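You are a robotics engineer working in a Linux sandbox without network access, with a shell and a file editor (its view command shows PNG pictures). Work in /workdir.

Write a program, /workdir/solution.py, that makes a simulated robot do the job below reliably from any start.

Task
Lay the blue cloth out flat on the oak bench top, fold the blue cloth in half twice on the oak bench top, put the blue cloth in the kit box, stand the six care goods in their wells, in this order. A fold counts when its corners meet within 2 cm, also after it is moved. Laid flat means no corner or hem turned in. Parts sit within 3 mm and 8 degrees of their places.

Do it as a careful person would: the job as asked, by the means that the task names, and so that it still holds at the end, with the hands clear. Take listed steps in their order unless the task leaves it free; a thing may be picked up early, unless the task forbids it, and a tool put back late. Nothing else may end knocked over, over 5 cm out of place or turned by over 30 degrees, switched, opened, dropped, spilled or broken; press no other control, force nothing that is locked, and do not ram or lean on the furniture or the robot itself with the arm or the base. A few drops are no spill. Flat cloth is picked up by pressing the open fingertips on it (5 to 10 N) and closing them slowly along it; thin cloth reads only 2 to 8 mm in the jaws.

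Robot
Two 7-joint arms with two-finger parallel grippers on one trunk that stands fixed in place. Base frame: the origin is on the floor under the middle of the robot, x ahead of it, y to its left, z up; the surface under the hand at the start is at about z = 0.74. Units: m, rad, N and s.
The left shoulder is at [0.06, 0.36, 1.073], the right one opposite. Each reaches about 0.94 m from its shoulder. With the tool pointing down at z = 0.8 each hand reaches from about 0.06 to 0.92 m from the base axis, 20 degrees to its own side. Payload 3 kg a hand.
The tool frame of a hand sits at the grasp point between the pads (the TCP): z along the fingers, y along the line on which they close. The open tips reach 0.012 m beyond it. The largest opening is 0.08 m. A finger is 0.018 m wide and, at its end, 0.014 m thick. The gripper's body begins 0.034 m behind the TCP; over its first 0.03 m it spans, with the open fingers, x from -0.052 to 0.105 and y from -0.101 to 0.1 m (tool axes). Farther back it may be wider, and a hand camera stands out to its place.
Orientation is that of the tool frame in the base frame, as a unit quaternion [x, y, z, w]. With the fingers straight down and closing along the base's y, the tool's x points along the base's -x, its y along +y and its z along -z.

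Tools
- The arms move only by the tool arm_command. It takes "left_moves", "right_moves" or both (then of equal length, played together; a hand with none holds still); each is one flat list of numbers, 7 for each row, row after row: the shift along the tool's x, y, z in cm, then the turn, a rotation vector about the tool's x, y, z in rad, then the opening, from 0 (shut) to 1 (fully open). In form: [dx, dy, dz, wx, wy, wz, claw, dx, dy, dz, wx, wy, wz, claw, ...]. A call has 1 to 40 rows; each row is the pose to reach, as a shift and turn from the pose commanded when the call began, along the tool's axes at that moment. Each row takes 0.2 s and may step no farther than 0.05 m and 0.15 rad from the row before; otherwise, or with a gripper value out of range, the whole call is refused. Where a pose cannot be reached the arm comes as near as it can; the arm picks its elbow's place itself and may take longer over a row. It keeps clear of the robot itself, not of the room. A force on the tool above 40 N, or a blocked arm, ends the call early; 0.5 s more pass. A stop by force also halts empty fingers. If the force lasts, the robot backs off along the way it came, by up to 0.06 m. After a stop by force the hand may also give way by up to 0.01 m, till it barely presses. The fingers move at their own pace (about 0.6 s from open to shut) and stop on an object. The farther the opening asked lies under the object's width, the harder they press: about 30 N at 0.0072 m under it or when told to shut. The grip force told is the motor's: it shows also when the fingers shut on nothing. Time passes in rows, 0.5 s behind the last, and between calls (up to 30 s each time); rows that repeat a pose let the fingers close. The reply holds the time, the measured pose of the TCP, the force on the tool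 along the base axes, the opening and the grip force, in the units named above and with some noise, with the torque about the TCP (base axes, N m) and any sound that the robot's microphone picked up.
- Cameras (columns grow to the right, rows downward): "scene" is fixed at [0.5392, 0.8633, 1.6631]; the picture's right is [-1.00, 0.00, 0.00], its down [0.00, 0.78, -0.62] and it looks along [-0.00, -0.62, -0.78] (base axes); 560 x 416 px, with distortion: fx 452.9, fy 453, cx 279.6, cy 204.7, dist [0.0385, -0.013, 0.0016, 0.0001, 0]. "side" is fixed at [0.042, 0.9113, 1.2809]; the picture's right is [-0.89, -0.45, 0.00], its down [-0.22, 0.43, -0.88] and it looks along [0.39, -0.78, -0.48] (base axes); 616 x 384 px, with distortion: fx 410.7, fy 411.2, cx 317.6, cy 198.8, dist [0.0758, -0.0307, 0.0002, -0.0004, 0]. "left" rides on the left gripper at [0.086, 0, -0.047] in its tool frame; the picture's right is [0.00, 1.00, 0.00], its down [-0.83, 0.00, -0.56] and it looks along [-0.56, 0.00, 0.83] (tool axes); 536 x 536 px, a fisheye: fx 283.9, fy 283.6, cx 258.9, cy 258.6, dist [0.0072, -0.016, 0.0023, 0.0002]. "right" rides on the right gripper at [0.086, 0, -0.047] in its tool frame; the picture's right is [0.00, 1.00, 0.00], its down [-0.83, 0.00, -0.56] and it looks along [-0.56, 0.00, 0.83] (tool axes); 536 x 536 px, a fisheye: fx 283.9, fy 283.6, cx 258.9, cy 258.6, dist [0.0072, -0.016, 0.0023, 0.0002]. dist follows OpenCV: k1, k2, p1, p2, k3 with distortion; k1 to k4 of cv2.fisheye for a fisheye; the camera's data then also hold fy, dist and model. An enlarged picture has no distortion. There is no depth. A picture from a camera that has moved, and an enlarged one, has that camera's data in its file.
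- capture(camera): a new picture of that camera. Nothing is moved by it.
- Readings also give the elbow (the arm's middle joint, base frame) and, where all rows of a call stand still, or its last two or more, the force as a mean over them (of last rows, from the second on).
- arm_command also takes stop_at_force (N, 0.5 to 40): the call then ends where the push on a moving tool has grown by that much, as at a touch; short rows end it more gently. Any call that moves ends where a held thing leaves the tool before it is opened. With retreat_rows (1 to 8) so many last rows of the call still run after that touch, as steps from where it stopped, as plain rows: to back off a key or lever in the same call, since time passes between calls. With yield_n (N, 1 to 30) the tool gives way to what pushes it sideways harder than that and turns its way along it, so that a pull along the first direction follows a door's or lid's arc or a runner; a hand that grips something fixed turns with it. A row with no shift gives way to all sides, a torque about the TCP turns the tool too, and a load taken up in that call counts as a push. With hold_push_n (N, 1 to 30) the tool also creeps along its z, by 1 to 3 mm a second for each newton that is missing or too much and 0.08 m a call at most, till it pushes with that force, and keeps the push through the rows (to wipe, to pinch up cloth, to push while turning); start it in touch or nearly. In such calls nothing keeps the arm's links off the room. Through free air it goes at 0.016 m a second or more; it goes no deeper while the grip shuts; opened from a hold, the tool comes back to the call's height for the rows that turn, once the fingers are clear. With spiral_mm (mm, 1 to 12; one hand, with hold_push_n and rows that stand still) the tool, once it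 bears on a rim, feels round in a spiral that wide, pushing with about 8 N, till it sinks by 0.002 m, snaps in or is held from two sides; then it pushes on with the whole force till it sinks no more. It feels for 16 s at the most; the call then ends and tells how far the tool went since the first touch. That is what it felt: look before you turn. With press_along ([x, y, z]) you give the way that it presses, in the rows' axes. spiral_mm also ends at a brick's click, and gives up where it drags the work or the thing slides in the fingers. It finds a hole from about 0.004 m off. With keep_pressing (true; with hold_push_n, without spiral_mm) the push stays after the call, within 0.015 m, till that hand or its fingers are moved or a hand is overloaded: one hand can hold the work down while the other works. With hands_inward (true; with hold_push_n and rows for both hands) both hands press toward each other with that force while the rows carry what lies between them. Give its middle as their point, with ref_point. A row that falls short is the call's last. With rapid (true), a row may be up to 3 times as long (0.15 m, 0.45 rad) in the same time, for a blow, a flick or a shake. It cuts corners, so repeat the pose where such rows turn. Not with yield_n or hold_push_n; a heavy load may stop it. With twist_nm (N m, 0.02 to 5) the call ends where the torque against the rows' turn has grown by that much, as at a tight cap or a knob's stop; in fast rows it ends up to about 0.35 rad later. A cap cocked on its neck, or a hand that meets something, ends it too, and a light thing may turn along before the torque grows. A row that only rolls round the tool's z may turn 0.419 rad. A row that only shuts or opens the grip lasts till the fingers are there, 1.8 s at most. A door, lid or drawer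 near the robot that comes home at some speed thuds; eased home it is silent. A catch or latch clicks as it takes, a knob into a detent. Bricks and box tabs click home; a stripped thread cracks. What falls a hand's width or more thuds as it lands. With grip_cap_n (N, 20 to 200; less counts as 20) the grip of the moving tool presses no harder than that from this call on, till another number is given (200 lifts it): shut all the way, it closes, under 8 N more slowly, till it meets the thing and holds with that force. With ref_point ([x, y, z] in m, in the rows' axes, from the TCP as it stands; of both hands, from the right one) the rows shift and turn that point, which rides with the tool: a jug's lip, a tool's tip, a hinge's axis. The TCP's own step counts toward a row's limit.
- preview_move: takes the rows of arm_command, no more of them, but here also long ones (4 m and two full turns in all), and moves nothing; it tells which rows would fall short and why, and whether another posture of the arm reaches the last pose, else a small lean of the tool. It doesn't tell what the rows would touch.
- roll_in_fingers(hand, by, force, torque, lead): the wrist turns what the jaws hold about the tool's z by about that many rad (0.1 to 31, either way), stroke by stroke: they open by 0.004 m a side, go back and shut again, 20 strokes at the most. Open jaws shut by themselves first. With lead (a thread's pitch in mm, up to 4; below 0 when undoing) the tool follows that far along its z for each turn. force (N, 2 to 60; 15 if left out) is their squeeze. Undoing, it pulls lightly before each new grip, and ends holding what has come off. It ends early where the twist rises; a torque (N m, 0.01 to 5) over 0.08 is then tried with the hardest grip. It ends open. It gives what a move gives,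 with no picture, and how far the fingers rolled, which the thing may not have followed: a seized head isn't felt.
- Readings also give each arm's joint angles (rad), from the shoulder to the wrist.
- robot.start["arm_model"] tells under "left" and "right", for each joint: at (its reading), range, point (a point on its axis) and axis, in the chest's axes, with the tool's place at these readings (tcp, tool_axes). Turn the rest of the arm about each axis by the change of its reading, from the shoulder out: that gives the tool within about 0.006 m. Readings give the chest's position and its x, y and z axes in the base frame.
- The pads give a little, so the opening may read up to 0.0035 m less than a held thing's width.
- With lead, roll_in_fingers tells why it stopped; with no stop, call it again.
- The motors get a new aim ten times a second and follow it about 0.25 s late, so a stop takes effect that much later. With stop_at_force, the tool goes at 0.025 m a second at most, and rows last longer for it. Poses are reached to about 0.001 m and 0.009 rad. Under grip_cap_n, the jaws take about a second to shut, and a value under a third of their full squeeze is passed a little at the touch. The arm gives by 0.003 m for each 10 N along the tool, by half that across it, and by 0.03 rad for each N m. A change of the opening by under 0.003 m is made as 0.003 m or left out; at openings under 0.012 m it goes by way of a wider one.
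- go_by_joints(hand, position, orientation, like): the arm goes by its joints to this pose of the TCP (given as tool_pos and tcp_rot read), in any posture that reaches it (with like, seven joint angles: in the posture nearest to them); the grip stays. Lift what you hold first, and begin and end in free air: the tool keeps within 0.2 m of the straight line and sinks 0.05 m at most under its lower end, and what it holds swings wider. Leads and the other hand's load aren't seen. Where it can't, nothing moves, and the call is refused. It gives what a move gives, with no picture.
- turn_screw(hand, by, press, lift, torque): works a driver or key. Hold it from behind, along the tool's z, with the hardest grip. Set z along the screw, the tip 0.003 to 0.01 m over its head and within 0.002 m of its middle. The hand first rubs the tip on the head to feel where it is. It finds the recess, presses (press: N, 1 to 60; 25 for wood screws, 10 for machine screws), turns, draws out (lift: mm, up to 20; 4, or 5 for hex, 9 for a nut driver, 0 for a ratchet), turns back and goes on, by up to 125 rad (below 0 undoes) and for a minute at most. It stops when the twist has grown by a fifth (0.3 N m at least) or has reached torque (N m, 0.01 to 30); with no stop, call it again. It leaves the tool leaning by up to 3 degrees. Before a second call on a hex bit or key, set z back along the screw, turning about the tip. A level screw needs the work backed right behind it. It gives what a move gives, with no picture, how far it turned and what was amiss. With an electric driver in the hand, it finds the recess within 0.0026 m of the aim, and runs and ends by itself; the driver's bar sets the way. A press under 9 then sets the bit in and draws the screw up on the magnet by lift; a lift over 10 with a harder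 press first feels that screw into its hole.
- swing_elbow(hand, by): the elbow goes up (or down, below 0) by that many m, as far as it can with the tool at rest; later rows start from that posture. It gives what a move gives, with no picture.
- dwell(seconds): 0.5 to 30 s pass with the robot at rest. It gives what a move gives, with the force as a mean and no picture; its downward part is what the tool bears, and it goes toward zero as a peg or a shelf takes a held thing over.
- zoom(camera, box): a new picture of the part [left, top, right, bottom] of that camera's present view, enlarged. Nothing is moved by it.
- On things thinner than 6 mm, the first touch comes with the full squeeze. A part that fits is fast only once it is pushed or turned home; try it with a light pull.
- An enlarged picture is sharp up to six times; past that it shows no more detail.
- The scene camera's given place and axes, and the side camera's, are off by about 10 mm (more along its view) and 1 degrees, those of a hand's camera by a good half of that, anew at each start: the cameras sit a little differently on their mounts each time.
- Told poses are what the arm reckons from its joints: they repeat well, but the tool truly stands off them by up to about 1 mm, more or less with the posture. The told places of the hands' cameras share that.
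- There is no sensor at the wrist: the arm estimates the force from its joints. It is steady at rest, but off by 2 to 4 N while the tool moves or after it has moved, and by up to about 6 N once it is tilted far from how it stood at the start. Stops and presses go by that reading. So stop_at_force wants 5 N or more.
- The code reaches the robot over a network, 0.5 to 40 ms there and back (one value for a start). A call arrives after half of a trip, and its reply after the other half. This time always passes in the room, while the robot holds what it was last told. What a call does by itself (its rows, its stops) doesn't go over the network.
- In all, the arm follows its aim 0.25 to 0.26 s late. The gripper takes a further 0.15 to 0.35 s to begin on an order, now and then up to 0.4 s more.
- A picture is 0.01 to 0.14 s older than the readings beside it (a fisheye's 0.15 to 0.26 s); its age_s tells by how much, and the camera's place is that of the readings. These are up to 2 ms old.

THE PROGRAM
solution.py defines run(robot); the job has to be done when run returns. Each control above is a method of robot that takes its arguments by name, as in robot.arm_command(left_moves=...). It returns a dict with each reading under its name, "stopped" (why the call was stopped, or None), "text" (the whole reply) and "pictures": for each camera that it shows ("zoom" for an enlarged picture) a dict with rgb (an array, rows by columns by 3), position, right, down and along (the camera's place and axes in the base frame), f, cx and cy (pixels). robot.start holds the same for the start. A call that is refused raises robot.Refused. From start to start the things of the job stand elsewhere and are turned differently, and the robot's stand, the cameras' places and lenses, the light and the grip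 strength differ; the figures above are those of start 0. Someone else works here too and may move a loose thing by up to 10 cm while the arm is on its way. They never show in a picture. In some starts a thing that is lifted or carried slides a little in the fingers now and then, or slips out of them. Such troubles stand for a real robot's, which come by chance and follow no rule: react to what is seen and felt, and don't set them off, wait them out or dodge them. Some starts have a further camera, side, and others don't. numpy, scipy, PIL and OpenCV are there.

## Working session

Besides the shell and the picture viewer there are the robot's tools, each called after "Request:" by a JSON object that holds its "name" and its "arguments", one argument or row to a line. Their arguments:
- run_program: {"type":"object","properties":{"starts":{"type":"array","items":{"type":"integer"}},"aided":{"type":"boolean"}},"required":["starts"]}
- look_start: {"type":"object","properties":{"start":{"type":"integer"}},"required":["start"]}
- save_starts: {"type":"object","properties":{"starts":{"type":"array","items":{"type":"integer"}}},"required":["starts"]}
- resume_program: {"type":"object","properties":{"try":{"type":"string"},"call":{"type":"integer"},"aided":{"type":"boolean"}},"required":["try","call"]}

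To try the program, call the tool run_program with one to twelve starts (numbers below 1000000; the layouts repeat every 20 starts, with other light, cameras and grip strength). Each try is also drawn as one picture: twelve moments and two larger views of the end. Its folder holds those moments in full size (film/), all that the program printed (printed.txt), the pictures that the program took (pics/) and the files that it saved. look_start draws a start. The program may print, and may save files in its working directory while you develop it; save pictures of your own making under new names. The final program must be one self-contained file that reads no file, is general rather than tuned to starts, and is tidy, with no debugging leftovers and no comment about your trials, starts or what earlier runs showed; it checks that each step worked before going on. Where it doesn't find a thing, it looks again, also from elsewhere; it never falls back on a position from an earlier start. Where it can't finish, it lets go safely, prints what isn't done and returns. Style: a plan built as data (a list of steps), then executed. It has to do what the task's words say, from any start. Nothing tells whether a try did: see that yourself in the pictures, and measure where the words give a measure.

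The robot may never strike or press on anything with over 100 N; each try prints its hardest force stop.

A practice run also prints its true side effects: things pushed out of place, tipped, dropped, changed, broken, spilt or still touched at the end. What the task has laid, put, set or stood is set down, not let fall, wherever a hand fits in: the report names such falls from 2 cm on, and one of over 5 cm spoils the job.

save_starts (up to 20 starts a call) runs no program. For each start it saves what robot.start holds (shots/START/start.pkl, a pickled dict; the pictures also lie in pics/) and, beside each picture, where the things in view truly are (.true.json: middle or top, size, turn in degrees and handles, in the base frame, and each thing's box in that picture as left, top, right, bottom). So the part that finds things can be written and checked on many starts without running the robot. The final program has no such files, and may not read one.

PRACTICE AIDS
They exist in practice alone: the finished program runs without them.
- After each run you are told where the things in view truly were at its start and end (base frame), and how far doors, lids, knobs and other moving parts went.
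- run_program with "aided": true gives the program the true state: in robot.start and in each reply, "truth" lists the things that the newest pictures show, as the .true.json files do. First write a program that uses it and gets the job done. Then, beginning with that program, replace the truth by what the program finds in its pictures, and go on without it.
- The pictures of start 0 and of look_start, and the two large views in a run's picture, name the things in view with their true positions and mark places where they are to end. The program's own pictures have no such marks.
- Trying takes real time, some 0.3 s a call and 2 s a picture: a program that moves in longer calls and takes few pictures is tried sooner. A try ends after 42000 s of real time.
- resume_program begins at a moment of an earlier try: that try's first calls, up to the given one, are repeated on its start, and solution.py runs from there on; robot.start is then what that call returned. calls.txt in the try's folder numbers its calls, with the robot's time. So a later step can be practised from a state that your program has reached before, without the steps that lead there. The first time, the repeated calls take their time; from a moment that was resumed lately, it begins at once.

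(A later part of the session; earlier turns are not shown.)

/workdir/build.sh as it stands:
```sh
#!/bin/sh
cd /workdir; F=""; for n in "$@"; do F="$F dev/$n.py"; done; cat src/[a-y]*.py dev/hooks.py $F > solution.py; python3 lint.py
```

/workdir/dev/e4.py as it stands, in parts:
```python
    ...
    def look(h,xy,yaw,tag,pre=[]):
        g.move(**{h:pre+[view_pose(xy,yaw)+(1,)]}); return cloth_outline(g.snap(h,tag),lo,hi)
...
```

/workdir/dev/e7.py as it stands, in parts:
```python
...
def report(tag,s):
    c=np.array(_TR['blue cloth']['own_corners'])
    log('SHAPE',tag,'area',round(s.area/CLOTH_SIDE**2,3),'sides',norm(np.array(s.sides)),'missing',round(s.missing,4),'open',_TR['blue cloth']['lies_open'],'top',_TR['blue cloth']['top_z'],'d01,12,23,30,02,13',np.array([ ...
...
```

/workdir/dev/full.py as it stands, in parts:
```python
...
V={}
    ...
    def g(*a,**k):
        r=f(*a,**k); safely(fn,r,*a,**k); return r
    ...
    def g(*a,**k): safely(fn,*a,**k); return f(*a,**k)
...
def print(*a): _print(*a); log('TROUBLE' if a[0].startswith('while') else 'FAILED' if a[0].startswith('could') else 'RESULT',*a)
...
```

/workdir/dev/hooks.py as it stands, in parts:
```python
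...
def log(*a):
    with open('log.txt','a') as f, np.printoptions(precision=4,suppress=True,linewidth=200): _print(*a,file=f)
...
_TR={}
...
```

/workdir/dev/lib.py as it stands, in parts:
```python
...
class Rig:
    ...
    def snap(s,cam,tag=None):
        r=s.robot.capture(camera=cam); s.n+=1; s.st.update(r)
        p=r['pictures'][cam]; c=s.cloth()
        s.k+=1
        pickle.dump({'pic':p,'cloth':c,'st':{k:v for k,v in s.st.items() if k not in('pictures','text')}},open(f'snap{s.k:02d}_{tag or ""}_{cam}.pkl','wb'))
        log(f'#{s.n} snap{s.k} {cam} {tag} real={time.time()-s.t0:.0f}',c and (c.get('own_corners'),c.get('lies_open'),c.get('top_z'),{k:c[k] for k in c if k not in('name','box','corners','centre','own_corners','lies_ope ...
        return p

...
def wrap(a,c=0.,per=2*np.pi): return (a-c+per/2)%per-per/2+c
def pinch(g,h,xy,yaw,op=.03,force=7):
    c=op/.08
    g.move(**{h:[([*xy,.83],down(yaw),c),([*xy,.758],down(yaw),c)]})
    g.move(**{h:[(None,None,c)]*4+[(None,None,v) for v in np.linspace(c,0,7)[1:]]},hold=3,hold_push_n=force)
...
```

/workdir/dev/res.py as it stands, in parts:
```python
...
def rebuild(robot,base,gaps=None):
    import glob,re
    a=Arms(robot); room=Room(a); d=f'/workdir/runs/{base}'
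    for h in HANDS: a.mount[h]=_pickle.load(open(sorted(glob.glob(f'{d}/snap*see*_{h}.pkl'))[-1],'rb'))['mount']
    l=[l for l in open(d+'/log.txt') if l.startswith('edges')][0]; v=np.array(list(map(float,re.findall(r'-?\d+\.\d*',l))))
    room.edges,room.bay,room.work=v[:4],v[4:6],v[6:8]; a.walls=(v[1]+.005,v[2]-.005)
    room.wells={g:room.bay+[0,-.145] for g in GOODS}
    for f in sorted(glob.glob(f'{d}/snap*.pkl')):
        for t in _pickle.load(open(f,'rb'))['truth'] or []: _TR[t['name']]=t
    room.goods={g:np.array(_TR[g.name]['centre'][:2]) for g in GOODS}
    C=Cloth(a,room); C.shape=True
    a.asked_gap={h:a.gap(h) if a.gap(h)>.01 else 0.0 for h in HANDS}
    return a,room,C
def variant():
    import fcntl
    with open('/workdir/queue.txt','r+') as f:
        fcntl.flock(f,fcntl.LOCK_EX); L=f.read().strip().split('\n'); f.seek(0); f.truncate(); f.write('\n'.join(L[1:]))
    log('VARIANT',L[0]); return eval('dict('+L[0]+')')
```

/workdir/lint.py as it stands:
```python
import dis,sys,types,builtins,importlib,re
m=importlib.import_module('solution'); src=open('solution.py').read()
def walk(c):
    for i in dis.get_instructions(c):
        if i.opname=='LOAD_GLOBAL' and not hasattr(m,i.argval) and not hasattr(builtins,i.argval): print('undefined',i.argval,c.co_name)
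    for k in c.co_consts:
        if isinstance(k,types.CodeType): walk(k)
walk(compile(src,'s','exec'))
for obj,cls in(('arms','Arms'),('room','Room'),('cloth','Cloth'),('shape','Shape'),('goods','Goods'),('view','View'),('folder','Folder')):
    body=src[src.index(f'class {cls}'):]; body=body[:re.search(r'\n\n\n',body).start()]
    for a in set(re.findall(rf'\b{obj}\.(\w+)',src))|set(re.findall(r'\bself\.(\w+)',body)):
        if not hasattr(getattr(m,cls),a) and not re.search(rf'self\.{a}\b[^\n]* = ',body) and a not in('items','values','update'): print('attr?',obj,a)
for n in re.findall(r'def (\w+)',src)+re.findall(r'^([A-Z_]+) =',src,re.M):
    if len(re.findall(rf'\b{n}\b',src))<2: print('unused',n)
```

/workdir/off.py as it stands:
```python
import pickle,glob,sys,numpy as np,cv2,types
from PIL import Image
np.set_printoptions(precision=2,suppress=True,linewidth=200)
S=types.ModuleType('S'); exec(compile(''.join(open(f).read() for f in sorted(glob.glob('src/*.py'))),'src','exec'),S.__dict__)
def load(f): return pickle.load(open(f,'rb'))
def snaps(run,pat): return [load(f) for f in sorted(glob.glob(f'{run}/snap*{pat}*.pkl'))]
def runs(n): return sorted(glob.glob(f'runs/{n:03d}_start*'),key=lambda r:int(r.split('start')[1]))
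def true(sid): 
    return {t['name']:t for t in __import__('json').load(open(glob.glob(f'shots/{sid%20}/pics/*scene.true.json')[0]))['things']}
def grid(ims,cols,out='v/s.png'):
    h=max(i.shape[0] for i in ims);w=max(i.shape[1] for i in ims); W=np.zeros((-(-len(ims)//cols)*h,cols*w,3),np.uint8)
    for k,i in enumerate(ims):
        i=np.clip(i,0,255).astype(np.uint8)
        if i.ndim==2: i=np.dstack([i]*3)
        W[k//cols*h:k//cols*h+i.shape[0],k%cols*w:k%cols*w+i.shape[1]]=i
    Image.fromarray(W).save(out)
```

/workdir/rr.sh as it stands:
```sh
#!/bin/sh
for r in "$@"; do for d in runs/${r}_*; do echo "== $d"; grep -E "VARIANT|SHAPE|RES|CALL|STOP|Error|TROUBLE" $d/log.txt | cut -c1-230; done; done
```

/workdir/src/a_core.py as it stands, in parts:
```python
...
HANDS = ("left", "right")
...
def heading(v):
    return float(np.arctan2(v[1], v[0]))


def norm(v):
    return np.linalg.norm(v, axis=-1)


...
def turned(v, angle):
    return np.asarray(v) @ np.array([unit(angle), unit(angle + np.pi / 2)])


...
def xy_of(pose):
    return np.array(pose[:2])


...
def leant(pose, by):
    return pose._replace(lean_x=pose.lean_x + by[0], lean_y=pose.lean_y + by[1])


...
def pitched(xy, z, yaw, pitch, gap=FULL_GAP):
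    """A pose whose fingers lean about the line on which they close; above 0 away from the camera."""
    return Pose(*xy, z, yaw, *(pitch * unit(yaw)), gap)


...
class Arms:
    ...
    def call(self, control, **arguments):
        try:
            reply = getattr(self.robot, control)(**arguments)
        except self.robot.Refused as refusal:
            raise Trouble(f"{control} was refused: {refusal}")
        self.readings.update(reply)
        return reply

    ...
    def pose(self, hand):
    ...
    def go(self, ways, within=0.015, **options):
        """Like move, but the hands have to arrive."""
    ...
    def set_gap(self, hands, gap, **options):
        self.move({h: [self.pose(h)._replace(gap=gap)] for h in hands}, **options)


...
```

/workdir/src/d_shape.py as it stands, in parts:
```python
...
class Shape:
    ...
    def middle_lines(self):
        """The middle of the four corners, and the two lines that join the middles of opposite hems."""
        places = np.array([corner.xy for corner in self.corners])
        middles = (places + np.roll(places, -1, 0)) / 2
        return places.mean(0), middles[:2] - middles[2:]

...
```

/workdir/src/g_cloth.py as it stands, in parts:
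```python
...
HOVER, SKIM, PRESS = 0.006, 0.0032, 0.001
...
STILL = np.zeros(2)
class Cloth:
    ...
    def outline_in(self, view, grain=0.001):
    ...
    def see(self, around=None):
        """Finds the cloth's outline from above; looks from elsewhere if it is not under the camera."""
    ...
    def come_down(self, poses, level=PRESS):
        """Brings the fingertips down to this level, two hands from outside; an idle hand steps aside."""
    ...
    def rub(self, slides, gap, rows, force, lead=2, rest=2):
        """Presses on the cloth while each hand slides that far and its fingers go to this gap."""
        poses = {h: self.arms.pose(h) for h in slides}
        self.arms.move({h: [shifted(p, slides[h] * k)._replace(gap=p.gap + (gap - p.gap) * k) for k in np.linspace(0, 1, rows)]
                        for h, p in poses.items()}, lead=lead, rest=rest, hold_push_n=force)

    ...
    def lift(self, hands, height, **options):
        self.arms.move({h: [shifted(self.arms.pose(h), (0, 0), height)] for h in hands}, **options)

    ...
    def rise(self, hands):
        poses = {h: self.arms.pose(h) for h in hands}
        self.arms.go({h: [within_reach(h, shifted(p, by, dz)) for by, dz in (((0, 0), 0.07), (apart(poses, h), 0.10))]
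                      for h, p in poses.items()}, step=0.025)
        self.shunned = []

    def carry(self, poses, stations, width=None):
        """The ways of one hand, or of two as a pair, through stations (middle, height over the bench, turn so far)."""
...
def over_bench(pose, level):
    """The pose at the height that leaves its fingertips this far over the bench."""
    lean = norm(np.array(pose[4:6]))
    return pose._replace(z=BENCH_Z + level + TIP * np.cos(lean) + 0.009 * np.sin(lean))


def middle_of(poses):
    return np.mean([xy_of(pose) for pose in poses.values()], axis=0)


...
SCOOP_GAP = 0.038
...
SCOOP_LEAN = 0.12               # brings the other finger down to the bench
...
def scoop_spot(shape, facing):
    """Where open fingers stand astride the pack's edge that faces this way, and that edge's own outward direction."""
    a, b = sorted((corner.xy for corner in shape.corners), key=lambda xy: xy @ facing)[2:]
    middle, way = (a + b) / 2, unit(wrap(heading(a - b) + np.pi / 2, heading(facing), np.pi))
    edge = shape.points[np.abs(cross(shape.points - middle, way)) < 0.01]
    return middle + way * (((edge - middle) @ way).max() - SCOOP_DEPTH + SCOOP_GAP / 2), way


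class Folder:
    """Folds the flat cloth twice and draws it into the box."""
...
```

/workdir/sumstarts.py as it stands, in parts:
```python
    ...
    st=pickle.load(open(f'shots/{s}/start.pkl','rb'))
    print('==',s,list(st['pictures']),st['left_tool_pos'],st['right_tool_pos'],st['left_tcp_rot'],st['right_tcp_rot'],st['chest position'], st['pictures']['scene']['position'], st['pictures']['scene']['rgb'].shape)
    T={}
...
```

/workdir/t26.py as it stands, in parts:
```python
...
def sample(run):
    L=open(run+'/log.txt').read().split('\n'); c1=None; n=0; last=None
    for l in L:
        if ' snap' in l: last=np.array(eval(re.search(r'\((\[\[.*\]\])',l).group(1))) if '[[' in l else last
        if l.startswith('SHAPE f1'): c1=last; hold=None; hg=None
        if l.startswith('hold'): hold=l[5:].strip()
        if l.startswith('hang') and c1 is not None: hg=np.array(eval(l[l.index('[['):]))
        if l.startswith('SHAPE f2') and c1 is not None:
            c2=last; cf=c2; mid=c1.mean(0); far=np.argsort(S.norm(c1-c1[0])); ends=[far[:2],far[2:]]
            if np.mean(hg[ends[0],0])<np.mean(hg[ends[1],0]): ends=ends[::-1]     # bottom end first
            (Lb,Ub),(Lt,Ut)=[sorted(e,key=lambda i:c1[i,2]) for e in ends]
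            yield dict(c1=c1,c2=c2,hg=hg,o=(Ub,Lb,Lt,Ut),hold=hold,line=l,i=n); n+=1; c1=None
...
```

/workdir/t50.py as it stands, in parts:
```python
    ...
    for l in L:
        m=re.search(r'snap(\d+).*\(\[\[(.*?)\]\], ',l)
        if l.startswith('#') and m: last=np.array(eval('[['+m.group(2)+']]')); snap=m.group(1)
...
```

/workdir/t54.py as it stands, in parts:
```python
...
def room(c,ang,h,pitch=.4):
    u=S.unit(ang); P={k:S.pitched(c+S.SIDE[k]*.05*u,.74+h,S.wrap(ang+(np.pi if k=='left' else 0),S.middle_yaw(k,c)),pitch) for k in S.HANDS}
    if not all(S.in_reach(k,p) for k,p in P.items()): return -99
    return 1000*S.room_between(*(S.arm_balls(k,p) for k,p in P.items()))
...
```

```bash
cd /workdir; for r in 066 067 068 069 070 071 072 073 074 075 076; do d=$(ls -d runs/${r}_*); echo "== $d"; grep -E "VARIANT|RES|SHAPE f2|SHAPE [0-9]" $d/log.txt | cut -c1-170 | tail -7; done; python3 t59.py 077 | cut -c1-220
```

```text
== runs/066_start102
RES hang    back [-3, 1, 9, 24] lat [76, 68, 68, 66] z [56, 35, 38, 41] gap 32 top 0.924 [0.0029, 0.0029]
RES C       back [43, 78, 78, 79] lat [80, 67, 73, 74] z [1, 1, 2, 4] gap 36 top 0.838 [0.0029, 0.0029]
RES C       back [87, 115, 114, 113] lat [80, 67, 71, 72] z [2, 1, 4, 6] gap 30 top 0.774 [0.0029, 0.0029]
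RES open    back [88, 115, 115, 115] lat [81, 67, 71, 72] z [2, 1, 4, 6] gap 30 top 0.776 [0.0199, 0.0197]
SHAPE 1 area 0.269 frame [150 152] miss 9 | open 0.27 top 0.758 [ 5 30 26  3 28  7] [[-4, 6], [-8, 5], [13, -17], [-2, 4]]
SHAPE f2 area 0.269 frame [150 152] miss 9 | open 0.27 top 0.758 [ 5 30 26  3 28  7] [[-4, 6], [-8, 5], [13, -17], [-2, 4]]
RES f2      back [88, 115, 115, 113] lat [81, 67, 71, 73] z [2, 1, 4, 6] gap 30 top 0.758 [0.0799, 0.0799]
== runs/067_start102
VARIANT gap=.08,steps=[('rub',.04),('rub',.018),('rub',0)]
SHAPE 0 area 0.499 frame [144 290] miss 7 | open 0.5 top 0.753 [286  11 278   4 275 289] [[-68, 123], [70, -130], [64, -120], [-66, 126]]
RES oblong [136, 147, 140, 143]
RES rub0.04   in [17, 17, 24, 25] lat [-1, -1, 5, 4] z [3, 1, 1, 2] top 0.768 [0.0403, 0.0389] hands [-3, 1] [16, 16]
RES rub0.018  in [28, 28, 35, 34] lat [-1, -1, 5, 4] z [3, 1, 1, 2] top 0.77 [0.019, 0.0185] hands [-3, 0] [16, 16]
RES rub0      in [34, 33, 36, 40] lat [0, 0, 5, 4] z [3, 1, 1, 4] top 0.772 [0.0034, 0.0038] hands [-3, 1] [16, 16]
RES hang      in [123, 133, 145, 130] lat [3, 1, -2, -7] z [49, 29, 30, 32] top 0.916 [0.0031, 0.0029] hands [-1, 0] [159, 160]
== runs/068_start102
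VARIANT gap=.06,steps=[('rub',.028),('rub',.012),('rub',0)]
SHAPE 0 area 0.498 frame [144 290] miss 7 | open 0.5 top 0.753 [286  11 278   4 275 289] [[-68, 123], [70, -130], [64, -120], [-66, 126]]
RES oblong [136, 147, 140, 143]
RES rub0.028  in [14, 14, 19, 19] lat [1, 1, 5, 4] z [3, 1, 1, 2] top 0.765 [0.0276, 0.0264] hands [-3, 1] [16, 16]
RES rub0.012  in [20, 15, 18, 25] lat [1, -3, 0, -1] z [3, 1, 1, 4] top 0.768 [0.0098, 0.0108] hands [-3, 0] [17, 16]
RES rub0      in [20, 16, 22, 30] lat [-1, -7, 1, 1] z [3, 1, 1, 4] top 0.769 [0.0065, 0.0034] hands [-4, 1] [16, 16]
RES hang      in [116, 126, 153, 145] lat [-2, -8, -12, -21] z [37, 17, 17, 23] top 0.913 [0.0026, 0.0031] hands [-3, 0] [160, 160]
== runs/069_start102
VARIANT gap=.08,steps=[('rub',.042),('lift',.014),('shut',)]
SHAPE 0 area 0.499 frame [144 290] miss 7 | open 0.5 top 0.753 [286  11 278   4 275 289] [[-68, 123], [70, -130], [64, -120], [-66, 126]]
RES oblong [136, 147, 140, 143]
RES rub0.042  in [16, 16, 22, 22] lat [0, 0, 5, 5] z [3, 1, 1, 2] top 0.768 [0.0425, 0.0413] hands [-2, 1] [16, 16]
RES lift0.014 in [17, 17, 21, 21] lat [-1, -1, 3, 3] z [3, 1, 1, 3] top 0.769 [0.042, 0.041] hands [0, -1] [19, 20]
RES shut      in [41, 34, 27, 30] lat [14, 11, -1, -2] z [3, 1, 1, 4] top 0.773 [0.0029, 0.0029] hands [0, -1] [20, 20]
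RES hang      in [125, 138, 141, 126] lat [10, 5, -2, -8] z [59, 37, 37, 39] top 0.922 [0.0029, 0.0029] hands [0, -1] [170, 170]
== runs/070_start102
VARIANT limit=100
SHAPE 0 area 0.499 frame [144 290] miss 7 | open 0.5 top 0.753 [286  11 278   4 275 289] [[-68, 123], [70, -130], [64, -120], [-66, 126]]
SHAPE f2 area 0.261 frame [146 150] miss 5 | open 0.26 top 0.754 [ 3 22 23  3 24  5] [[-3, 7], [-2, 5], [5, -16], [-2, 6]]
== runs/071_start102
VARIANT depth=.034
== runs/072_start102
VARIANT depth=.026,lean=.12
== runs/073_start102
VARIANT th=.04
SHAPE 0 area 0.258 frame [147 147] miss 5 | open 0.26 top 0.756 [ 3 19 20  3 21  6] [[-3, 6], [-1, 5], [5, -14], [-2, 4]]
== runs/074_start102
VARIANT grip=.0025,path=[(.0,.04),(.04,.03),(.05,.09),(.04,.03)]
SHAPE 0 area 0.193 frame [112 148] miss 7 | open 0.2 top 0.766 [ 2 21 23  4 23  6] [[-2, 6], [-2, 4], [5, -16], [-2, 6]]
== runs/075_start102
VARIANT grip=0.,rows=6
SHAPE 0 area 0.273 frame [150 152] miss 5 | open 0.27 top 0.759 [ 3 10 13  2 11  5] [[-1, 2], [0, 2], [1, -8], [-2, 3]]
== runs/076_start102
VARIANT grip=0.0025,rows=6
SHAPE 0 area 0.273 frame [149 152] miss 5 | open 0.27 top 0.758 [ 2  9 11  3  9  5] [[0, 2], [1, 2], [0, -7], [-1, 2]]
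077_start120 31 32 f1 b [-5, 6] t [4, 2] | f2 (from end) Ub,Lb,Lt,Ut [[83, 32], [107, 14], [93, 57], [97, 56]] z [1, 2, 1, 5] gap 45 0.0027 0.0027
077_start124 35 36 f1 b [-4, -8] t [32, 48] | f2 (from end) Ub,Lb,Lt,Ut [[100, 52], [100, 59], [82, 27], [97, 86]] z [2, 2, 5, 4] gap 60 0.0031 0.0029
077_start124 52 53 f1 b [2, 4] t [-1, 6] | f2 (from end) Ub,Lb,Lt,Ut [[108, 71], [109, 69], [115, 62], [94, 90]] z [1, 1, 1, 4] gap 34 0.0036 0.0029
077_start126 25 26 f1 b [-6, 2] t [-5, 5] | f2 (from end) Ub,Lb,Lt,Ut [[79, 85], [97, 80], [104, 79], [96, 74]] z [1, 1, 2, 6] gap 25 0.0032 0.0027
077_start126 37 38 f1 b [-5, 4] t [0, 4] | f2 (from end) Ub,Lb,Lt,Ut [[99, 26], [113, 15], [113, 74], [115, 75]] z [1, 1, 1, 5] gap 60 0.003 0.0032 
077_start129 25 26 f1 b [-6, 9] t [-16, 4] | f2 (from end) Ub,Lb,Lt,Ut [[74, 79], [112, 46], [114, 56], [101, 59]] z [1, 1, 2, 18] gap 49 0.003 0.0034 
077_start129 36 37 f1 b [0, 2] t [0, 6] | f2 (from end) Ub,Lb,Lt,Ut [[103, 57], [115, 55], [116, 59], [118, 65]] z [1, 1, 6, 7] gap 16 0.0034 0.003 
077_start130 24 25 f1 b [9, -16] t [13, 1] | f2 (from end) Ub,Lb,Lt,Ut [[99, 70], [103, 76], [99, 69], [114, 68]] z [1, 2, 8, 8] gap 15 0.0034 0.0027
077_start130 43 44 f1 b [1, 3] t [-3, 5] | f2 (from end) Ub,Lb,Lt,Ut [[90, 73], [97, 68], [113, 50], [103, 59]] z [1, 6, 14, 10] gap 32 0.0027 0.0027
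077_start132 27 28 f1 b [-4, 1] t [2, 0] | f2 (from end) Ub,Lb,Lt,Ut [[94, 54], [112, 41], [116, 69], [118, 67]] z [1, 1, 1, 1] gap 28 0.0035 0.0032
077_start134 31 32 f1 b [11, -4] t [-7, 2] | f2 (from end) Ub,Lb,Lt,Ut [[100, 58], [90, 59], [108, 57], [83, 73]] z [3, 4, 16, 22] gap 29 0.0031 0.0023
077_start136 18 19 f1 b [-2, -4] t [-8, 14] | f2 (from end) Ub,Lb,Lt,Ut [[119, 11], [66, 79], [128, 54], [114, 73]] z [1, 2, 1, 2] gap 86 0.0026 0.0096
077_start138 27 28 f1 b [-6, 3] t [3, 3] | f2 (from end) Ub,Lb,Lt,Ut [[111, 48], [133, 29], [112, 55], [114, 57]] z [1, 2, 3, 3] gap 33 0.0029 0.0029
077_start138 40 41 f1 b [5, 2] t [8, -7] | f2 (from end) Ub,Lb,Lt,Ut [[91, 68], [105, 44], [95, 65], [110, 54]] z [2, 1, 1, 1] gap 27 0.0073 0.0026
```

```bash
cd /workdir; python3 - <<'EOF'
from off import *
import json
for sid in range(20):
    T={}
    for f in glob.glob(f'shots/{sid}/pics/*.true.json'):
        for t in json.load(open(f))['things']: T[t['name']]=t
    B=np.array(T['oak bench top']['top'][:2]); near,left=B[0]-.35,B[1]+.6
    known=('blue cloth','oak bench top','kit box','navy kit box')+tuple(g.name for g in S.GOODS)
    print(sid,'near %.2f left %.2f'%(near,left),[(n[:14],np.round(np.array(t.get('centre',t.get('top'))[:2])-[near,left],2).tolist()) for n,t in T.items() if n not in known])
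EOF
echo; for r in 061 065 077; do grep -h -B0 "left the tool" runs/${r}_*/log.txt | grep -c hold_push; grep -h "left the tool" runs/${r}_*/log.txt | grep -v hold_push | grep -c " L="; done; grep "left the tool" runs/06[015]_*/log.txt runs/077_*/log.txt runs/053_*/log.txt| grep -v hold_push | grep " L=" | sed 's/F=[^o]*//g; s/e=[-0-9.]* q3=[-0-9.]*//g' | cut -c1-230 | head -20
```

```text
0 near 0.34 left 0.56 [('purple seed be', [0.64, -0.28])]
1 near 0.39 left 0.46 []
2 near 0.24 left 0.51 []
3 near 0.34 left 0.61 []
4 near 0.39 left 0.51 [('purple seed be', [0.63, -0.28]), ('green seed bea', [0.64, -0.19])]
5 near 0.29 left 0.66 []
6 near 0.24 left 0.51 []
7 near 0.24 left 0.51 [('purple seed be', [0.64, -0.28]), ('green seed bea', [0.64, -0.19]), ('orange seed be', [0.63, -0.1])]
8 near 0.19 left 0.66 []
9 near 0.29 left 0.51 []
10 near 0.39 left 0.46 []
11 near 0.29 left 0.46 [('purple seed be', [0.64, -0.28]), ('green seed bea', [0.64, -0.19])]
12 near 0.44 left 0.61 []
13 near 0.44 left 0.56 []
14 near 0.34 left 0.51 []
15 near 0.44 left 0.56 []
16 near 0.29 left 0.41 []
17 near 0.29 left 0.66 []
18 near 0.34 left 0.61 [('purple seed be', [0.64, -0.28])]
19 near 0.29 left 0.51 []

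12
2
3
6
11
10
runs/060_start62/log.txt:#146  n=12 {'stop_at_force': 6} real=1597 clk=314.6 L=[0.3103, 0.2472, 1.0504, -1.4732, -0.0027, -0.003] o=0.0024 g=21.1  R=[0.3109, -0.0463, 1.0507, 1.4802, -0.0039, 0.0073] o=0.0 g=16.6  STOP stopped in 
runs/060_start64/log.txt:#138  n=1  real=1930 clk=311.7 L=[0.6581, 0.132, 0.7793, -1.7549, -0.0054, 0.0033] o=0.0019 g=25.5  R=[0.6119, -0.0749, 0.7781, 1.267, 0.0016, 0.0012] o=0.0 g=17.8  STOP stopped in row 1 (right hand): the 
runs/060_start64/log.txt:#211  n=1  real=2743 clk=466.0 L=[0.689, 0.2015, 0.7793, -1.5397, -0.0057, -0.0001] o=0.0 g=18.0  R=[0.6783, -0.0359, 0.7774, 1.4505, 0.007, -0.0018] o=0.002 g=26.0  STOP stopped in row 1 (left hand): the 
runs/060_start64/log.txt:#254  n=1  real=3293 clk=565.0 L=[0.518, 0.2108, 0.7799, -1.6486, 0.0016, 0.0042] o=0.002 g=26.0  R=[0.5135, -0.0274, 0.7796, 1.4973, 0.0042, -0.0016] o=0.0 g=17.8  STOP stopped in row 1 (right hand): the 
runs/060_start65/log.txt:#70  n=1  real=725 clk=142.1 L=[0.4654, 0.3222, 0.7821, -1.3598, -0.0013, -0.0016] o=0.0 g=30.6  R=[0.4573, 0.0643, 0.7803, 1.4661, 0.0043, 0.0012] o=0.0025 g=38.9  STOP stopped in row 1 (left hand): the h
runs/060_start69/log.txt:#158  n=1  real=1757 clk=341.4 L=[0.5176, 0.2076, 0.781, -1.4066, 0.0018, -0.0041] o=0.0019 g=25.3  R=[0.5679, 0.0044, 0.7808, 1.5991, 0.0, -0.0028] o=0.0 g=19.8  STOP stopped in row 1 (right hand): the he
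runs/060_start72/log.txt:#198  n=1  real=2510 clk=419.2 L=[0.5525, 0.2483, 0.7803, -1.6627, -0.0015, -0.0013] o=0.002 g=36.4  R=[0.5426, 0.0235, 0.7781, 1.6387, 0.0014, 0.0015] o=0.0 g=19.5  STOP stopped in row 1 (right hand): the
runs/060_start77/log.txt:#70  n=1  real=676 clk=135.1 L=[0.6023, 0.1969, 0.7791, -2.2814, -0.0018, -0.0008] o=0.0 g=19.7  R=[0.4513, 0.0334, 0.7794, 0.3885, -0.0027, 0.0035] o=0.0024 g=3.3  STOP stopped in row 1 (left hand): the h
runs/061_start90/log.txt:#196  n=1  real=3277 clk=415.4 L=[0.4563, 0.1484, 0.7818, -1.1565, 0.0602, -0.1349] o=0.0036 g=32.6  R=[0.5605, 0.0577, 0.7815, 2.6575, -0.1381, 0.0671] o=0.0 g=24.5  STOP stopped in row 1 (right hand): th
runs/061_start92/log.txt:#358  n=14 {'stop_at_force': 6} real=5056 clk=752.3 L=[0.7992, 0.2883, 1.0504, -0.9926, 0.0027, 0.0008] o=0.0008 g=0.1  R=[0.8, -0.0085, 1.0489, 0.9056, 0.2835, 0.1335] o=0.0021 g=22.3  STOP stopped in row
runs/065_start100/log.txt:#341  n=4  real=6045 clk=730.2 L=[0.5233, 0.0807, 0.7596, -2.6492, -0.3536, -0.1864] o=0.0276 g=0.1  R=[0.4405, 0.035, 0.7613, 0.4905, 0.3491, 0.1891] o=0.0269 g=0.1  STOP stopped in row 3 (left hand): th
runs/065_start112/log.txt:#151  n=1  real=2346 clk=270.0 L=[0.6072, 0.238, 0.78, -1.6104, 0.0029, 0.0056] o=0.0 g=17.8  R=[0.5975, -0.002, 0.7792, 1.5284, 0.0013, -0.0043] o=0.002 g=25.9  STOP stopped in row 1 (left hand): the hel
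runs/065_start113/log.txt:#50  n=1  real=664 clk=88.7 L=[0.7772, 0.3407, 0.7792, 0.1929, -0.152, -0.0308] o=0.0032 g=34.4  R=[0.6726, 0.2286, 0.7801, 0.576, 0.3752, 0.2457] o=0.0 g=25.6  STOP stopped in row 1 (right hand): the hel
runs/065_start116/log.txt:#129  n=1  real=2678 clk=285.5 L=[0.5343, 0.2071, 0.7809, -1.8274, -0.0032, -0.0024] o=0.0 g=20.8  R=[0.5845, -0.0138, 0.7793, 2.4393, -0.0028, -0.0075] o=0.0022 g=26.8  STOP stopped in row 1 (left hand):
runs/065_start117/log.txt:#187  n=19 {'stop_at_force': 6} real=3555 clk=394.8 L=[0.767, 0.3045, 1.0494, -1.5199, 0.0014, 0.0014] o=0.0018 g=28.0  R=[0.7671, 0.0745, 1.05, 1.4062, 0.1774, 0.5139] o=0.0 g=22.0  STOP stopped in row 8
runs/065_start119/log.txt:#122  n=20 {'stop_at_force': 6} real=2720 clk=267.4 L=[0.7679, 0.2128, 1.0496, -1.4264, 0.003, -0.0026] o=0.0 g=20.5  R=[0.7681, -0.0139, 1.0503, 1.497, 0.1603, 0.0833] o=0.0022 g=26.2  STOP stopped in ro
runs/077_start122/log.txt:#179  n=20 {'stop_at_force': 6} real=2910 clk=400.8 L=[0.3313, 0.2036, 1.0496, -1.6486, 0.0001, 0.0028] o=0.0021 g=38.9  R=[0.3329, -0.0062, 1.0505, 1.6488, -0.0174, 0.1551] o=0.0 g=30.5  STOP stopped in 
runs/077_start122/log.txt:#252  n=1  real=4474 clk=586.9 L=[0.4456, 0.1564, 0.7836, -1.2226, -0.0044, 0.0007] o=0.0 g=30.1  R=[0.5335, 0.0484, 0.7813, 2.2457, -0.0932, 0.1203] o=0.0029 g=39.2  STOP stopped in row 1 (left hand): th
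runs/077_start124/log.txt:#332  n=21 {'stop_at_force': 6} real=4744 clk=735.2 L=[0.3539, 0.2054, 1.0512, -1.7706, 0.0, 0.0] o=0.0019 g=29.3  R=[0.3552, -0.0058, 1.0512, 1.7711, -0.0347, 0.1473] o=0.0 g=23.1  STOP stopped in row 7 
runs/077_start126/log.txt:#47  n=21 {'stop_at_force': 6} real=541 clk=86.7 L=[0.3325, 0.2352, 1.0496, -1.381, 0.0013, 0.0015] o=0.0019 g=20.5  R=[0.3336, -0.0341, 1.0504, 1.8698, -0.0467, 0.139] o=0.0 g=16.5  STOP stopped in row 1
```

View /workdir/start0/pics/000_scene.png

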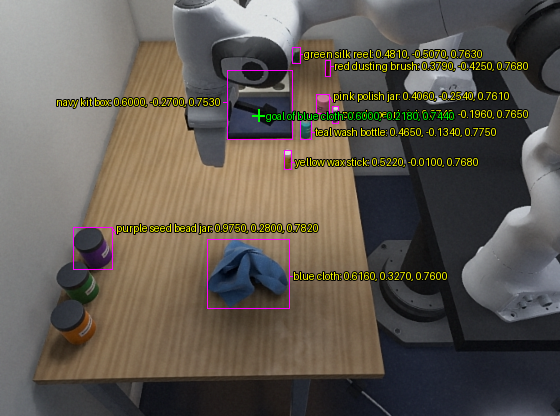

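```bash
cd /workdir; cp dev/x.py dev/x_carry.py; cat > dev/x.py <<'EOF'
def corners(): return np.array(_TR['blue cloth']['own_corners'])
def I(v): return np.int32(np.round(np.array(v)*1000)).tolist()
def run(robot):
    V.update(variant()); g=V.get; a,room,C=rebuild(robot,g('base','077_start136')); F=Folder(C); room.look_at_box=lambda:None; H='left'
    TAG[0]='see'; cam=[h for h in HANDS if h in robot.start['pictures']][0]; s=C.shape=C.outline_in(a.look(cam)); report('pre',s)
    centre,lines=s.middle_lines(); long=max(lines,key=norm); way=long/norm(long)*np.sign(long[1]); u=turned(way,-np.pi/2); ridge=heading(u)
    c0=corners(); o=np.argsort(c0[:,:2]@way); (Lb,Ub),(Lt,Ut)=[sorted(x,key=lambda i:c0[i,2]) for x in(o[:2],o[2:])]; o=[Ub,Lb,Lt,Ut]
    def tell(tag,cam=H,ref=None):
        TAG[0]=tag; a.call('capture',camera=cam); c=corners()[o]; r=xy_of(a.pose(H)) if ref is None else ref
        log('RES',tag.ljust(7),'y',I(c[:,1]-r[1]),'x',I(c[:,0]-r[0]),'z',I(c[:,2]-.74),'top',_TR['blue cloth']['top_z'],'gap',int(1000*norm(c[:,None,:2]-c[:,:2]).max()),a.gap(H))
    def wipe(poses,turn):
        x=max(room.edges[0]+.12,.47); out=np.array([x,room.edges[3]+g('beyond',.05)]); end=np.array([x,g('endy',.05)]); low=g('low',.03)
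        a.go(C.carry(poses,[(middle_of(poses),.17,0),(out,.17,turn),(out,low,turn)]),step=.035,rest=2); tell('hang')
        a.go(C.carry(poses,[(out-[0,.2],low,turn),(end+[0,.01],.025,turn),(end,.021,turn)]),step=g('speed',.025)); tell('laid')
        a.set_gap(poses,.02); C.rise(poses); TAG[0]='see'; s=C.see(end+[0,.06]); tell('end',ref=end); return s
    gap=g('gap',.08); pose=over_bench(pitched(centre+g('off',0)*u+g('shift',0)*way,0,wrap(ridge,0,np.pi),0,gap),HOVER); poses={H:pose}
    C.come_down(poses); C.rub({H:STILL},g('narrow',0.),g('rows',11),g('force',12),lead=4,rest=6)
    C.lift(poses,.016,step=.006,rest=1)
    if g('narrow'): a.set_gap(poses,0.)
    c=corners(); tell('gath')
    s=wipe(poses,-pose.yaw)
    for k in range(g('tidy',1)):
        xy,w=scoop_spot(s,np.array([0,-1.])); pose=over_bench(pitched(xy,0,wrap(heading(w)+np.pi/2,0,np.pi),0,SCOOP_GAP),HOVER); poses={H:pose}
        C.pinch({H:leant(pose,-SCOOP_LEAN*w)},{H:-w*SCOOP_GAP/2},force=6,level=PRESS+.004)
        s=wipe(poses,-pose.yaw)
EOF
./build.sh res full x >/dev/null; cat > queue.txt <<'EOF'
force=12
force=9,narrow=.028,rows=5,off=.02
EOF
```

```text
(no output)
```

Request:
{"name": "resume_program", "arguments": {
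  "try": "078_start136",
  "call": 79,
  "aided": true
}}

```text
start 136: the program ran to its end; ended at 235 s after 29 calls; force stops 0; side effects: none; picture: runs/087_start136/film.png
truly, at the start (base frame, m): blue cloth middle [0.58, 0.122, 0.759], its own corners [[0.49, 0.161, 0.746], [0.555, 0.113, 0.741], [0.558, 0.06, 0.741], [0.643, 0.226, 0.742]], 28% lying open; oak bench top top [0.64, -0.19, 0.74], turned -90.0 degrees; kit box top [0.55, -0.368, 0.744], turned -90.0 degrees; teal wash bottle middle [0.397, -0.269, 0.775], turned -92.0 degrees; yellow wax stick middle [0.33, -0.369, 0.768], turned 71.0 degrees; pink polish jar middle [0.39, -0.493, 0.761], turned 126.0 degrees; red dusting brush middle [0.488, -0.602, 0.768], turned -29.0 degrees; green silk reel middle [0.382, -0.63, 0.763], turned -2.0 degrees; purple pearl vial middle [0.423, -0.76, 0.765], turned -21.0 degrees; navy kit box middle [0.55, -0.42, 0.753], turned -90.0 degrees
truly, at the end (base frame, m): blue cloth middle [0.467, 0.107, 0.744], its own corners [[0.523, 0.181, 0.744], [0.533, 0.178, 0.743], [0.535, 0.175, 0.743], [0.541, 0.162, 0.743]], 26% lying open; oak bench top top [0.64, -0.19, 0.74], turned -90.0 degrees; kit box top [0.55, -0.368, 0.744], turned -90.0 degrees; teal wash bottle middle [0.397, -0.269, 0.775], turned -92.0 degrees; yellow wax stick middle [0.33, -0.369, 0.768], turned 71.0 degrees; pink polish jar middle [0.39, -0.493, 0.761], turned 126.0 degrees; red dusting brush middle [0.488, -0.602, 0.768], turned -29.0 degrees; green silk reel middle [0.382, -0.63, 0.763], turned -2.0 degrees; purple pearl vial middle [0.423, -0.76, 0.765], turned -21.0 degrees; orange seed bead jar middle [0.92, 0.31, 0.782], turned -99.0 degrees
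```

Request:
{"name": "resume_program", "arguments": {
  "try": "078_start136",
  "call": 79,
  "aided": true
}}

```text
start 136: the program ran to its end; ended at 230 s after 30 calls; force stops 0; side effects: none; picture: runs/088_start136/film.png
truly, at the start (base frame, m): blue cloth middle [0.58, 0.122, 0.759], its own corners [[0.49, 0.161, 0.746], [0.555, 0.113, 0.741], [0.558, 0.06, 0.741], [0.643, 0.226, 0.742]], 28% lying open; oak bench top top [0.64, -0.19, 0.74], turned -90.0 degrees; kit box top [0.55, -0.368, 0.744], turned -90.0 degrees; teal wash bottle middle [0.397, -0.269, 0.775], turned -92.0 degrees; yellow wax stick middle [0.33, -0.369, 0.768], turned 71.0 degrees; pink polish jar middle [0.39, -0.493, 0.761], turned 126.0 degrees; red dusting brush middle [0.488, -0.602, 0.768], turned -29.0 degrees; green silk reel middle [0.382, -0.63, 0.763], turned -2.0 degrees; purple pearl vial middle [0.423, -0.76, 0.765], turned -21.0 degrees; navy kit box middle [0.55, -0.42, 0.753], turned -90.0 degrees
truly, at the end (base frame, m): blue cloth middle [0.471, 0.105, 0.745], its own corners [[0.528, 0.18, 0.744], [0.539, 0.176, 0.744], [0.535, 0.159, 0.743], [0.511, 0.169, 0.747]], 23% lying open; oak bench top top [0.64, -0.19, 0.74], turned -90.0 degrees; kit box top [0.55, -0.368, 0.744], turned -90.0 degrees; teal wash bottle middle [0.397, -0.269, 0.775], turned -92.0 degrees; yellow wax stick middle [0.33, -0.369, 0.768], turned 71.0 degrees; pink polish jar middle [0.39, -0.493, 0.761], turned 126.0 degrees; red dusting brush middle [0.488, -0.602, 0.768], turned -29.0 degrees; green silk reel middle [0.382, -0.63, 0.763], turned -2.0 degrees; purple pearl vial middle [0.423, -0.76, 0.765], turned -21.0 degrees; orange seed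 bead jar middle [0.92, 0.31, 0.782], turned -99.0 degrees
```

```bash
cd /workdir; ./rr.sh 087 088 | grep -v -E "SHAPE pre|oblong"
```

```text
== runs/087_start136
VARIANT force=12
RES gath    y [-60, -62, 131, 125] x [118, 114, -3, 16] z [1, 1, 1, 3] top 0.792 gap 225 0.0029
RES hang    y [-1, -30, 3, 9] x [66, 63, 62, 74] z [-101, -90, -103, -86] top 0.787 gap 40 0.0029
RES laid    y [106, 100, 116, 100] x [72, 79, 66, 80] z [4, 3, 5, 4] top 0.78 gap 21 0.0029
SHAPE 0 area 0.256 frame [142 154] miss 14 | open 0.27 top 0.768 [10 10  2 22 20 12] [[-9, 10], [-3, 1], [5, -5], [6, -7]]
RES end     y [106, 100, 115, 98] x [70, 78, 64, 79] z [4, 3, 5, 3] top 0.768 gap 22 0.0799
RES hang    y [-4, -21, 4, 3] x [61, 57, 53, 62] z [-112, -107, -114, -95] top 0.775 gap 25 0.0031
RES laid    y [128, 125, 131, 111] x [64, 66, 54, 72] z [3, 3, 4, 3] top 0.773 gap 26 0.0031
SHAPE 1 area 0.25 frame [144 149] miss 9 | open 0.26 top 0.767 [10  3 14 26 13 17] [[-10, 7], [0, 4], [2, 1], [8, -12]]
RES end     y [128, 125, 131, 112] x [63, 65, 53, 71] z [3, 3, 4, 3] top 0.767 gap 26 0.0799
== runs/088_start136
VARIANT force=9,narrow=.028,rows=5,off=.02
RES gath    y [-70, -66, 126, 121] x [105, 106, -18, -1] z [1, 1, 1, 3] top 0.779 gap 231 0.007
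RES hang    y [1, -30, 4, 20] x [62, 68, 55, 47] z [-106, -85, -109, -95] top 0.782 gap 54 0.0024
RES laid    y [100, 74, 105, 105] x [77, 94, 69, 48] z [1, 3, 3, 7] top 0.777 gap 55 0.0024
SHAPE 0 area 0.253 frame [151 151] miss 23 | open 0.26 top 0.769 [10 30 56 22 39 31] [[-2, 9], [6, 3], [21, -23], [-24, 10]]
RES end     y [95, 69, 101, 102] x [80, 96, 72, 50] z [1, 3, 3, 6] top 0.769 gap 56 0.0797
RES hang    y [9, -31, 14, 18] x [58, 40, 44, 29] z [-124, -107, -127, -110] top 0.772 gap 50 0.0024
RES laid    y [125, 109, 130, 119] x [67, 63, 55, 40] z [4, 3, 4, 8] top 0.77 gap 27 0.0026
SHAPE 1 area 0.229 frame [135 151] miss 13 | open 0.23 top 0.768 [11 17 26 20 22 29] [[0, 9], [11, 5], [7, -12], [-17, -2]]
RES end     y [126, 109, 130, 119] x [69, 65, 58, 41] z [4, 3, 4, 7] top 0.768 gap 28 0.0797
```

```bash
cd /workdir; cat > t63.py <<'EOF'
from off import *
import re
I=lambda v:np.int32(np.round(np.array(v)*1000)).tolist()
for run in sorted(sum((glob.glob('runs/'+r+'_start*') for r in sys.argv[1:]),[])):
    L=open(run+'/log.txt').read().split('\n'); last=None; flat=None
    for k,l in enumerate(L):
        m=re.search(r'snap(\d+).*\(\[\[(.*?)\]\], ',l)
        if l.startswith('#') and m: last=np.array(eval('[['+m.group(2)+']]')); sn=m.group(1)
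        if l.startswith('STEP fold the cloth in half call'): flat=last; s0=sn; P=None; hold=''
        if l.startswith('DOWN') and flat is not None and P is None: P=np.array(list(map(float,re.findall(r'-?\d+\.\d*',l)))).reshape(2,4)[:,:2]
        if l.startswith('hold') and flat is not None and not hold: hold=re.findall(r'\d\.\d+',l)
        if l.startswith('SHAPE f1') and flat is not None:
            t=P[0]-P[1]; t/=S.norm(t); n=S.turned(t,-np.pi/2); o=np.argsort(flat[:,:2]@t); (Lb,Ub),(Lt,Ut)=[sorted(e,key=lambda i:flat[i,:2]@n) for e in(o[:2],o[2:])]
            d=lambda c,i,j:round(1000*S.norm(c[i]-c[j])); al=last[[Lt,Ut],:2].mean(0)-last[[Lb,Ub],:2].mean(0); al/=S.norm(al); u=S.turned(al,-np.pi/2)
            g=lambda i,j,s:I([s*(last[i,:2]-last[j,:2])@al,(last[i,:2]-last[j,:2])@u])
            off=lambda i,j,p:round(1000*((flat[i,:2]+flat[j,:2])/2-p)@n*2)
            print(run[5:].replace('_start','/'),s0,sn,'hems b,t,L,U',d(flat,Lb,Ub),d(flat,Lt,Ut),d(flat,Lb,Lt),d(flat,Ub,Ut),'diag',d(flat,Lb,Ut),d(flat,Lt,Ub),'aim',off(Lb,Ub,P[1]),off(Lt,Ut,P[0]),'| U-L b',g(Ub,Lb,-1),'t',g(Ut,Lt,1),'L,U',d(last,Lb,Lt),d(last,Ub,Ut),hold); flat=None
EOF
python3 t63.py 061 065 077
```

```text
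061/80 32 33 hems b,t,L,U 279 285 283 284 diag 397 403 aim 0 5 | U-L b [-1, 8] t [-1, 3] L,U 287 285 ['0.0018', '0.0018']
061/81 51 52 hems b,t,L,U 282 281 281 272 diag 390 399 aim -4 -8 | U-L b [-2, 3] t [-13, 0] L,U 284 269 ['0.0018', '0.0016']
061/82 32 33 hems b,t,L,U 276 283 281 277 diag 401 389 aim -6 3 | U-L b [-12, -5] t [-1, 1] L,U 286 274 ['0.0019', '0.0019']
061/83 25 26 hems b,t,L,U 280 284 285 284 diag 401 399 aim 1 3 | U-L b [-2, 1] t [1, 4] L,U 285 284 ['0.0019', '0.0019']
061/83 41 42 hems b,t,L,U 286 283 285 288 diag 404 404 aim 1 4 | U-L b [0, 5] t [0, 3] L,U 287 287 ['0.0019', '0.0021']
061/84 26 27 hems b,t,L,U 283 275 281 285 diag 406 389 aim 4 5 | U-L b [-8, 3] t [36, 32] L,U 257 285 ['0.002', '0.002']
061/85 36 37 hems b,t,L,U 278 280 280 277 diag 399 389 aim -8 0 | U-L b [-6, -5] t [-1, 5] L,U 284 278 ['0.0022', '0.0018']
061/86 21 22 hems b,t,L,U 285 275 286 285 diag 399 401 aim 0 -1 | U-L b [-2, 0] t [-3, 2] L,U 287 282 ['0.002', '0.002']
061/87 26 27 hems b,t,L,U 279 283 282 276 diag 400 392 aim 2 2 | U-L b [-8, 5] t [4, 5] L,U 283 279 ['0.0018', '0.0018']
061/87 40 41 hems b,t,L,U 278 280 283 284 diag 396 400 aim 4 -1 | U-L b [7, 6] t [-11, 18] L,U 286 282 ['0.0021', '0.0021']
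061/88 28 29 hems b,t,L,U 285 285 281 280 diag 403 397 aim 1 -5 | U-L b [-9, 6] t [3, 2] L,U 285 279 ['0.002', '0.002']
061/88 43 44 hems b,t,L,U 281 283 283 284 diag 400 400 aim 4 -1 | U-L b [9, -12] t [-7, 4] L,U 281 283 ['0.0018', '0.002']
061/89 25 26 hems b,t,L,U 281 286 284 285 diag 396 408 aim 2 4 | U-L b [5, 4] t [-8, 5] L,U 287 284 ['0.0022', '0.0022']
061/89 41 42 hems b,t,L,U 281 280 282 284 diag 398 400 aim 3 5 | U-L b [1, 6] t [0, 7] L,U 283 284 ['0.0018', '0.0022']
061/90 26 27 hems b,t,L,U 275 280 280 287 diag 386 407 aim 8 6 | U-L b [4, 3] t [-5, 4] L,U 287 286 ['0.0021', '0.0021']
061/92 42 43 hems b,t,L,U 282 287 281 283 diag 396 405 aim 0 0 | U-L b [2, 0] t [-1, 3] L,U 284 285 ['0.0021', '0.0021']
065/100 53 54 hems b,t,L,U 281 280 286 285 diag 398 403 aim -4 -8 | U-L b [2, 7] t [-5, 4] L,U 286 283 ['0.0021', '0.0021']
065/101 28 29 hems b,t,L,U 285 283 287 285 diag 406 400 aim 3 -1 | U-L b [-1, 0] t [-1, 5] L,U 286 284 ['0.0018', '0.0018']
065/102 23 24 hems b,t,L,U 279 284 287 279 diag 407 392 aim -2 2 | U-L b [-11, 0] t [3, 3] L,U 287 279 ['0.0019', '0.0019']
065/102 42 43 hems b,t,L,U 281 280 285 279 diag 398 398 aim 0 2 | U-L b [-4, 8] t [-6, 6] L,U 286 277 ['0.0019', '0.0019']
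065/103 41 42 hems b,t,L,U 282 279 279 281 diag 391 402 aim 0 -1 | U-L b [10, 3] t [-4, 0] L,U 277 283 ['0.002', '0.0019']
065/108 38 39 hems b,t,L,U 285 282 282 283 diag 400 401 aim -5 2 | U-L b [2, 0] t [-4, 3] L,U 285 284 ['0.0019', '0.0021']
065/111 52 53 hems b,t,L,U 281 273 286 280 diag 391 401 aim -2 -4 | U-L b [1, 5] t [-8, 0] L,U 288 281 ['0.0019', '0.0019']
065/113 27 28 hems b,t,L,U 280 276 276 279 diag 384 401 aim 1 -4 | U-L b [12, -3] t [-11, 3] L,U 278 279 ['0.0018', '0.0021']
065/117 30 31 hems b,t,L,U 283 285 286 285 diag 402 404 aim -3 2 | U-L b [10, 25] t [4, 4] L,U 270 283 ['0.002', '0.002']
065/119 21 22 hems b,t,L,U 284 286 286 281 diag 395 409 aim -1 -2 | U-L b [5, 4] t [-11, 5] L,U 288 283 ['0.0019', '0.0019']
065/119 37 38 hems b,t,L,U 284 279 282 281 diag 399 397 aim 0 -7 | U-L b [-2, 4] t [-5, 2] L,U 287 280 ['0.0019', '0.0024']
077/120 30 31 hems b,t,L,U 281 285 279 283 diag 401 397 aim 2 2 | U-L b [-5, 6] t [4, 2] L,U 284 282 ['0.0019', '0.0019']
077/122 25 26 hems b,t,L,U 281 285 286 282 diag 405 397 aim -6 5 | U-L b [-8, 3] t [0, 2] L,U 289 281 ['0.0018', '0.0018']
077/124 34 35 hems b,t,L,U 282 278 276 282 diag 402 388 aim 1 2 | U-L b [5, 8] t [28, 50] L,U 250 283 ['0.0019', '0.0019']
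077/124 51 52 hems b,t,L,U 283 278 279 285 diag 402 394 aim -2 6 | U-L b [2, 4] t [-1, 6] L,U 286 287 ['0.0019', '0.0019']
077/126 24 25 hems b,t,L,U 283 284 286 280 diag 402 400 aim -4 -6 | U-L b [-6, 2] t [-5, 5] L,U 288 277 ['0.0019', '0.0022']
077/126 36 37 hems b,t,L,U 285 280 283 282 diag 400 399 aim -4 -6 | U-L b [-5, 4] t [0, 4] L,U 287 282 ['0.0019', '0.0022']
077/129 24 25 hems b,t,L,U 271 279 287 264 diag 388 391 aim -5 -9 | U-L b [-6, 8] t [-16, 5] L,U 288 267 ['0.0019', '0.0019']
077/129 35 36 hems b,t,L,U 285 285 284 286 diag 404 402 aim -4 -1 | U-L b [0, 2] t [0, 6] L,U 285 286 ['0.0019', '0.0019']
077/130 23 24 hems b,t,L,U 281 283 280 283 diag 391 406 aim -3 0 | U-L b [10, -16] t [-13, -1] L,U 280 277 ['0.002', '0.002']
077/130 42 43 hems b,t,L,U 283 281 283 285 diag 398 403 aim 0 -1 | U-L b [1, 3] t [-3, 5] L,U 286 284 ['0.002', '0.002']
077/132 26 27 hems b,t,L,U 282 282 286 283 diag 405 396 aim -5 -1 | U-L b [-4, 1] t [2, 0] L,U 288 287 ['0.0019', '0.0019']
077/134 30 31 hems b,t,L,U 270 283 286 269 diag 393 391 aim -10 2 | U-L b [-12, 4] t [-7, 2] L,U 283 265 ['0.002', '0.0016']
077/135 23 24 hems b,t,L,U 284 273 278 280 diag 398 390 aim -3 1 | U-L b [-9, 5] t [37, 15] L,U 255 283 ['0.0018', '0.0018']
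077/135 33 34 hems b,t,L,U 278 277 278 274 diag 398 385 aim -7 0 | U-L b [-15, 3] t [26, 9] L,U 267 278 ['0.0018', '0.0018']
077/136 17 18 hems b,t,L,U 276 279 285 278 diag 393 398 aim 2 3 | U-L b [2, 3] t [-8, 14] L,U 287 281 ['0.0022', '0.0019']
077/138 26 27 hems b,t,L,U 287 281 286 283 diag 406 398 aim 5 2 | U-L b [-6, 3] t [3, 3] L,U 285 282 ['0.0021', '0.0021']
077/138 39 40 hems b,t,L,U 281 285 285 284 diag 397 406 aim 2 1 | U-L b [5, 2] t [-8, 7] L,U 287 284 ['0.0021', '0.0021']
```

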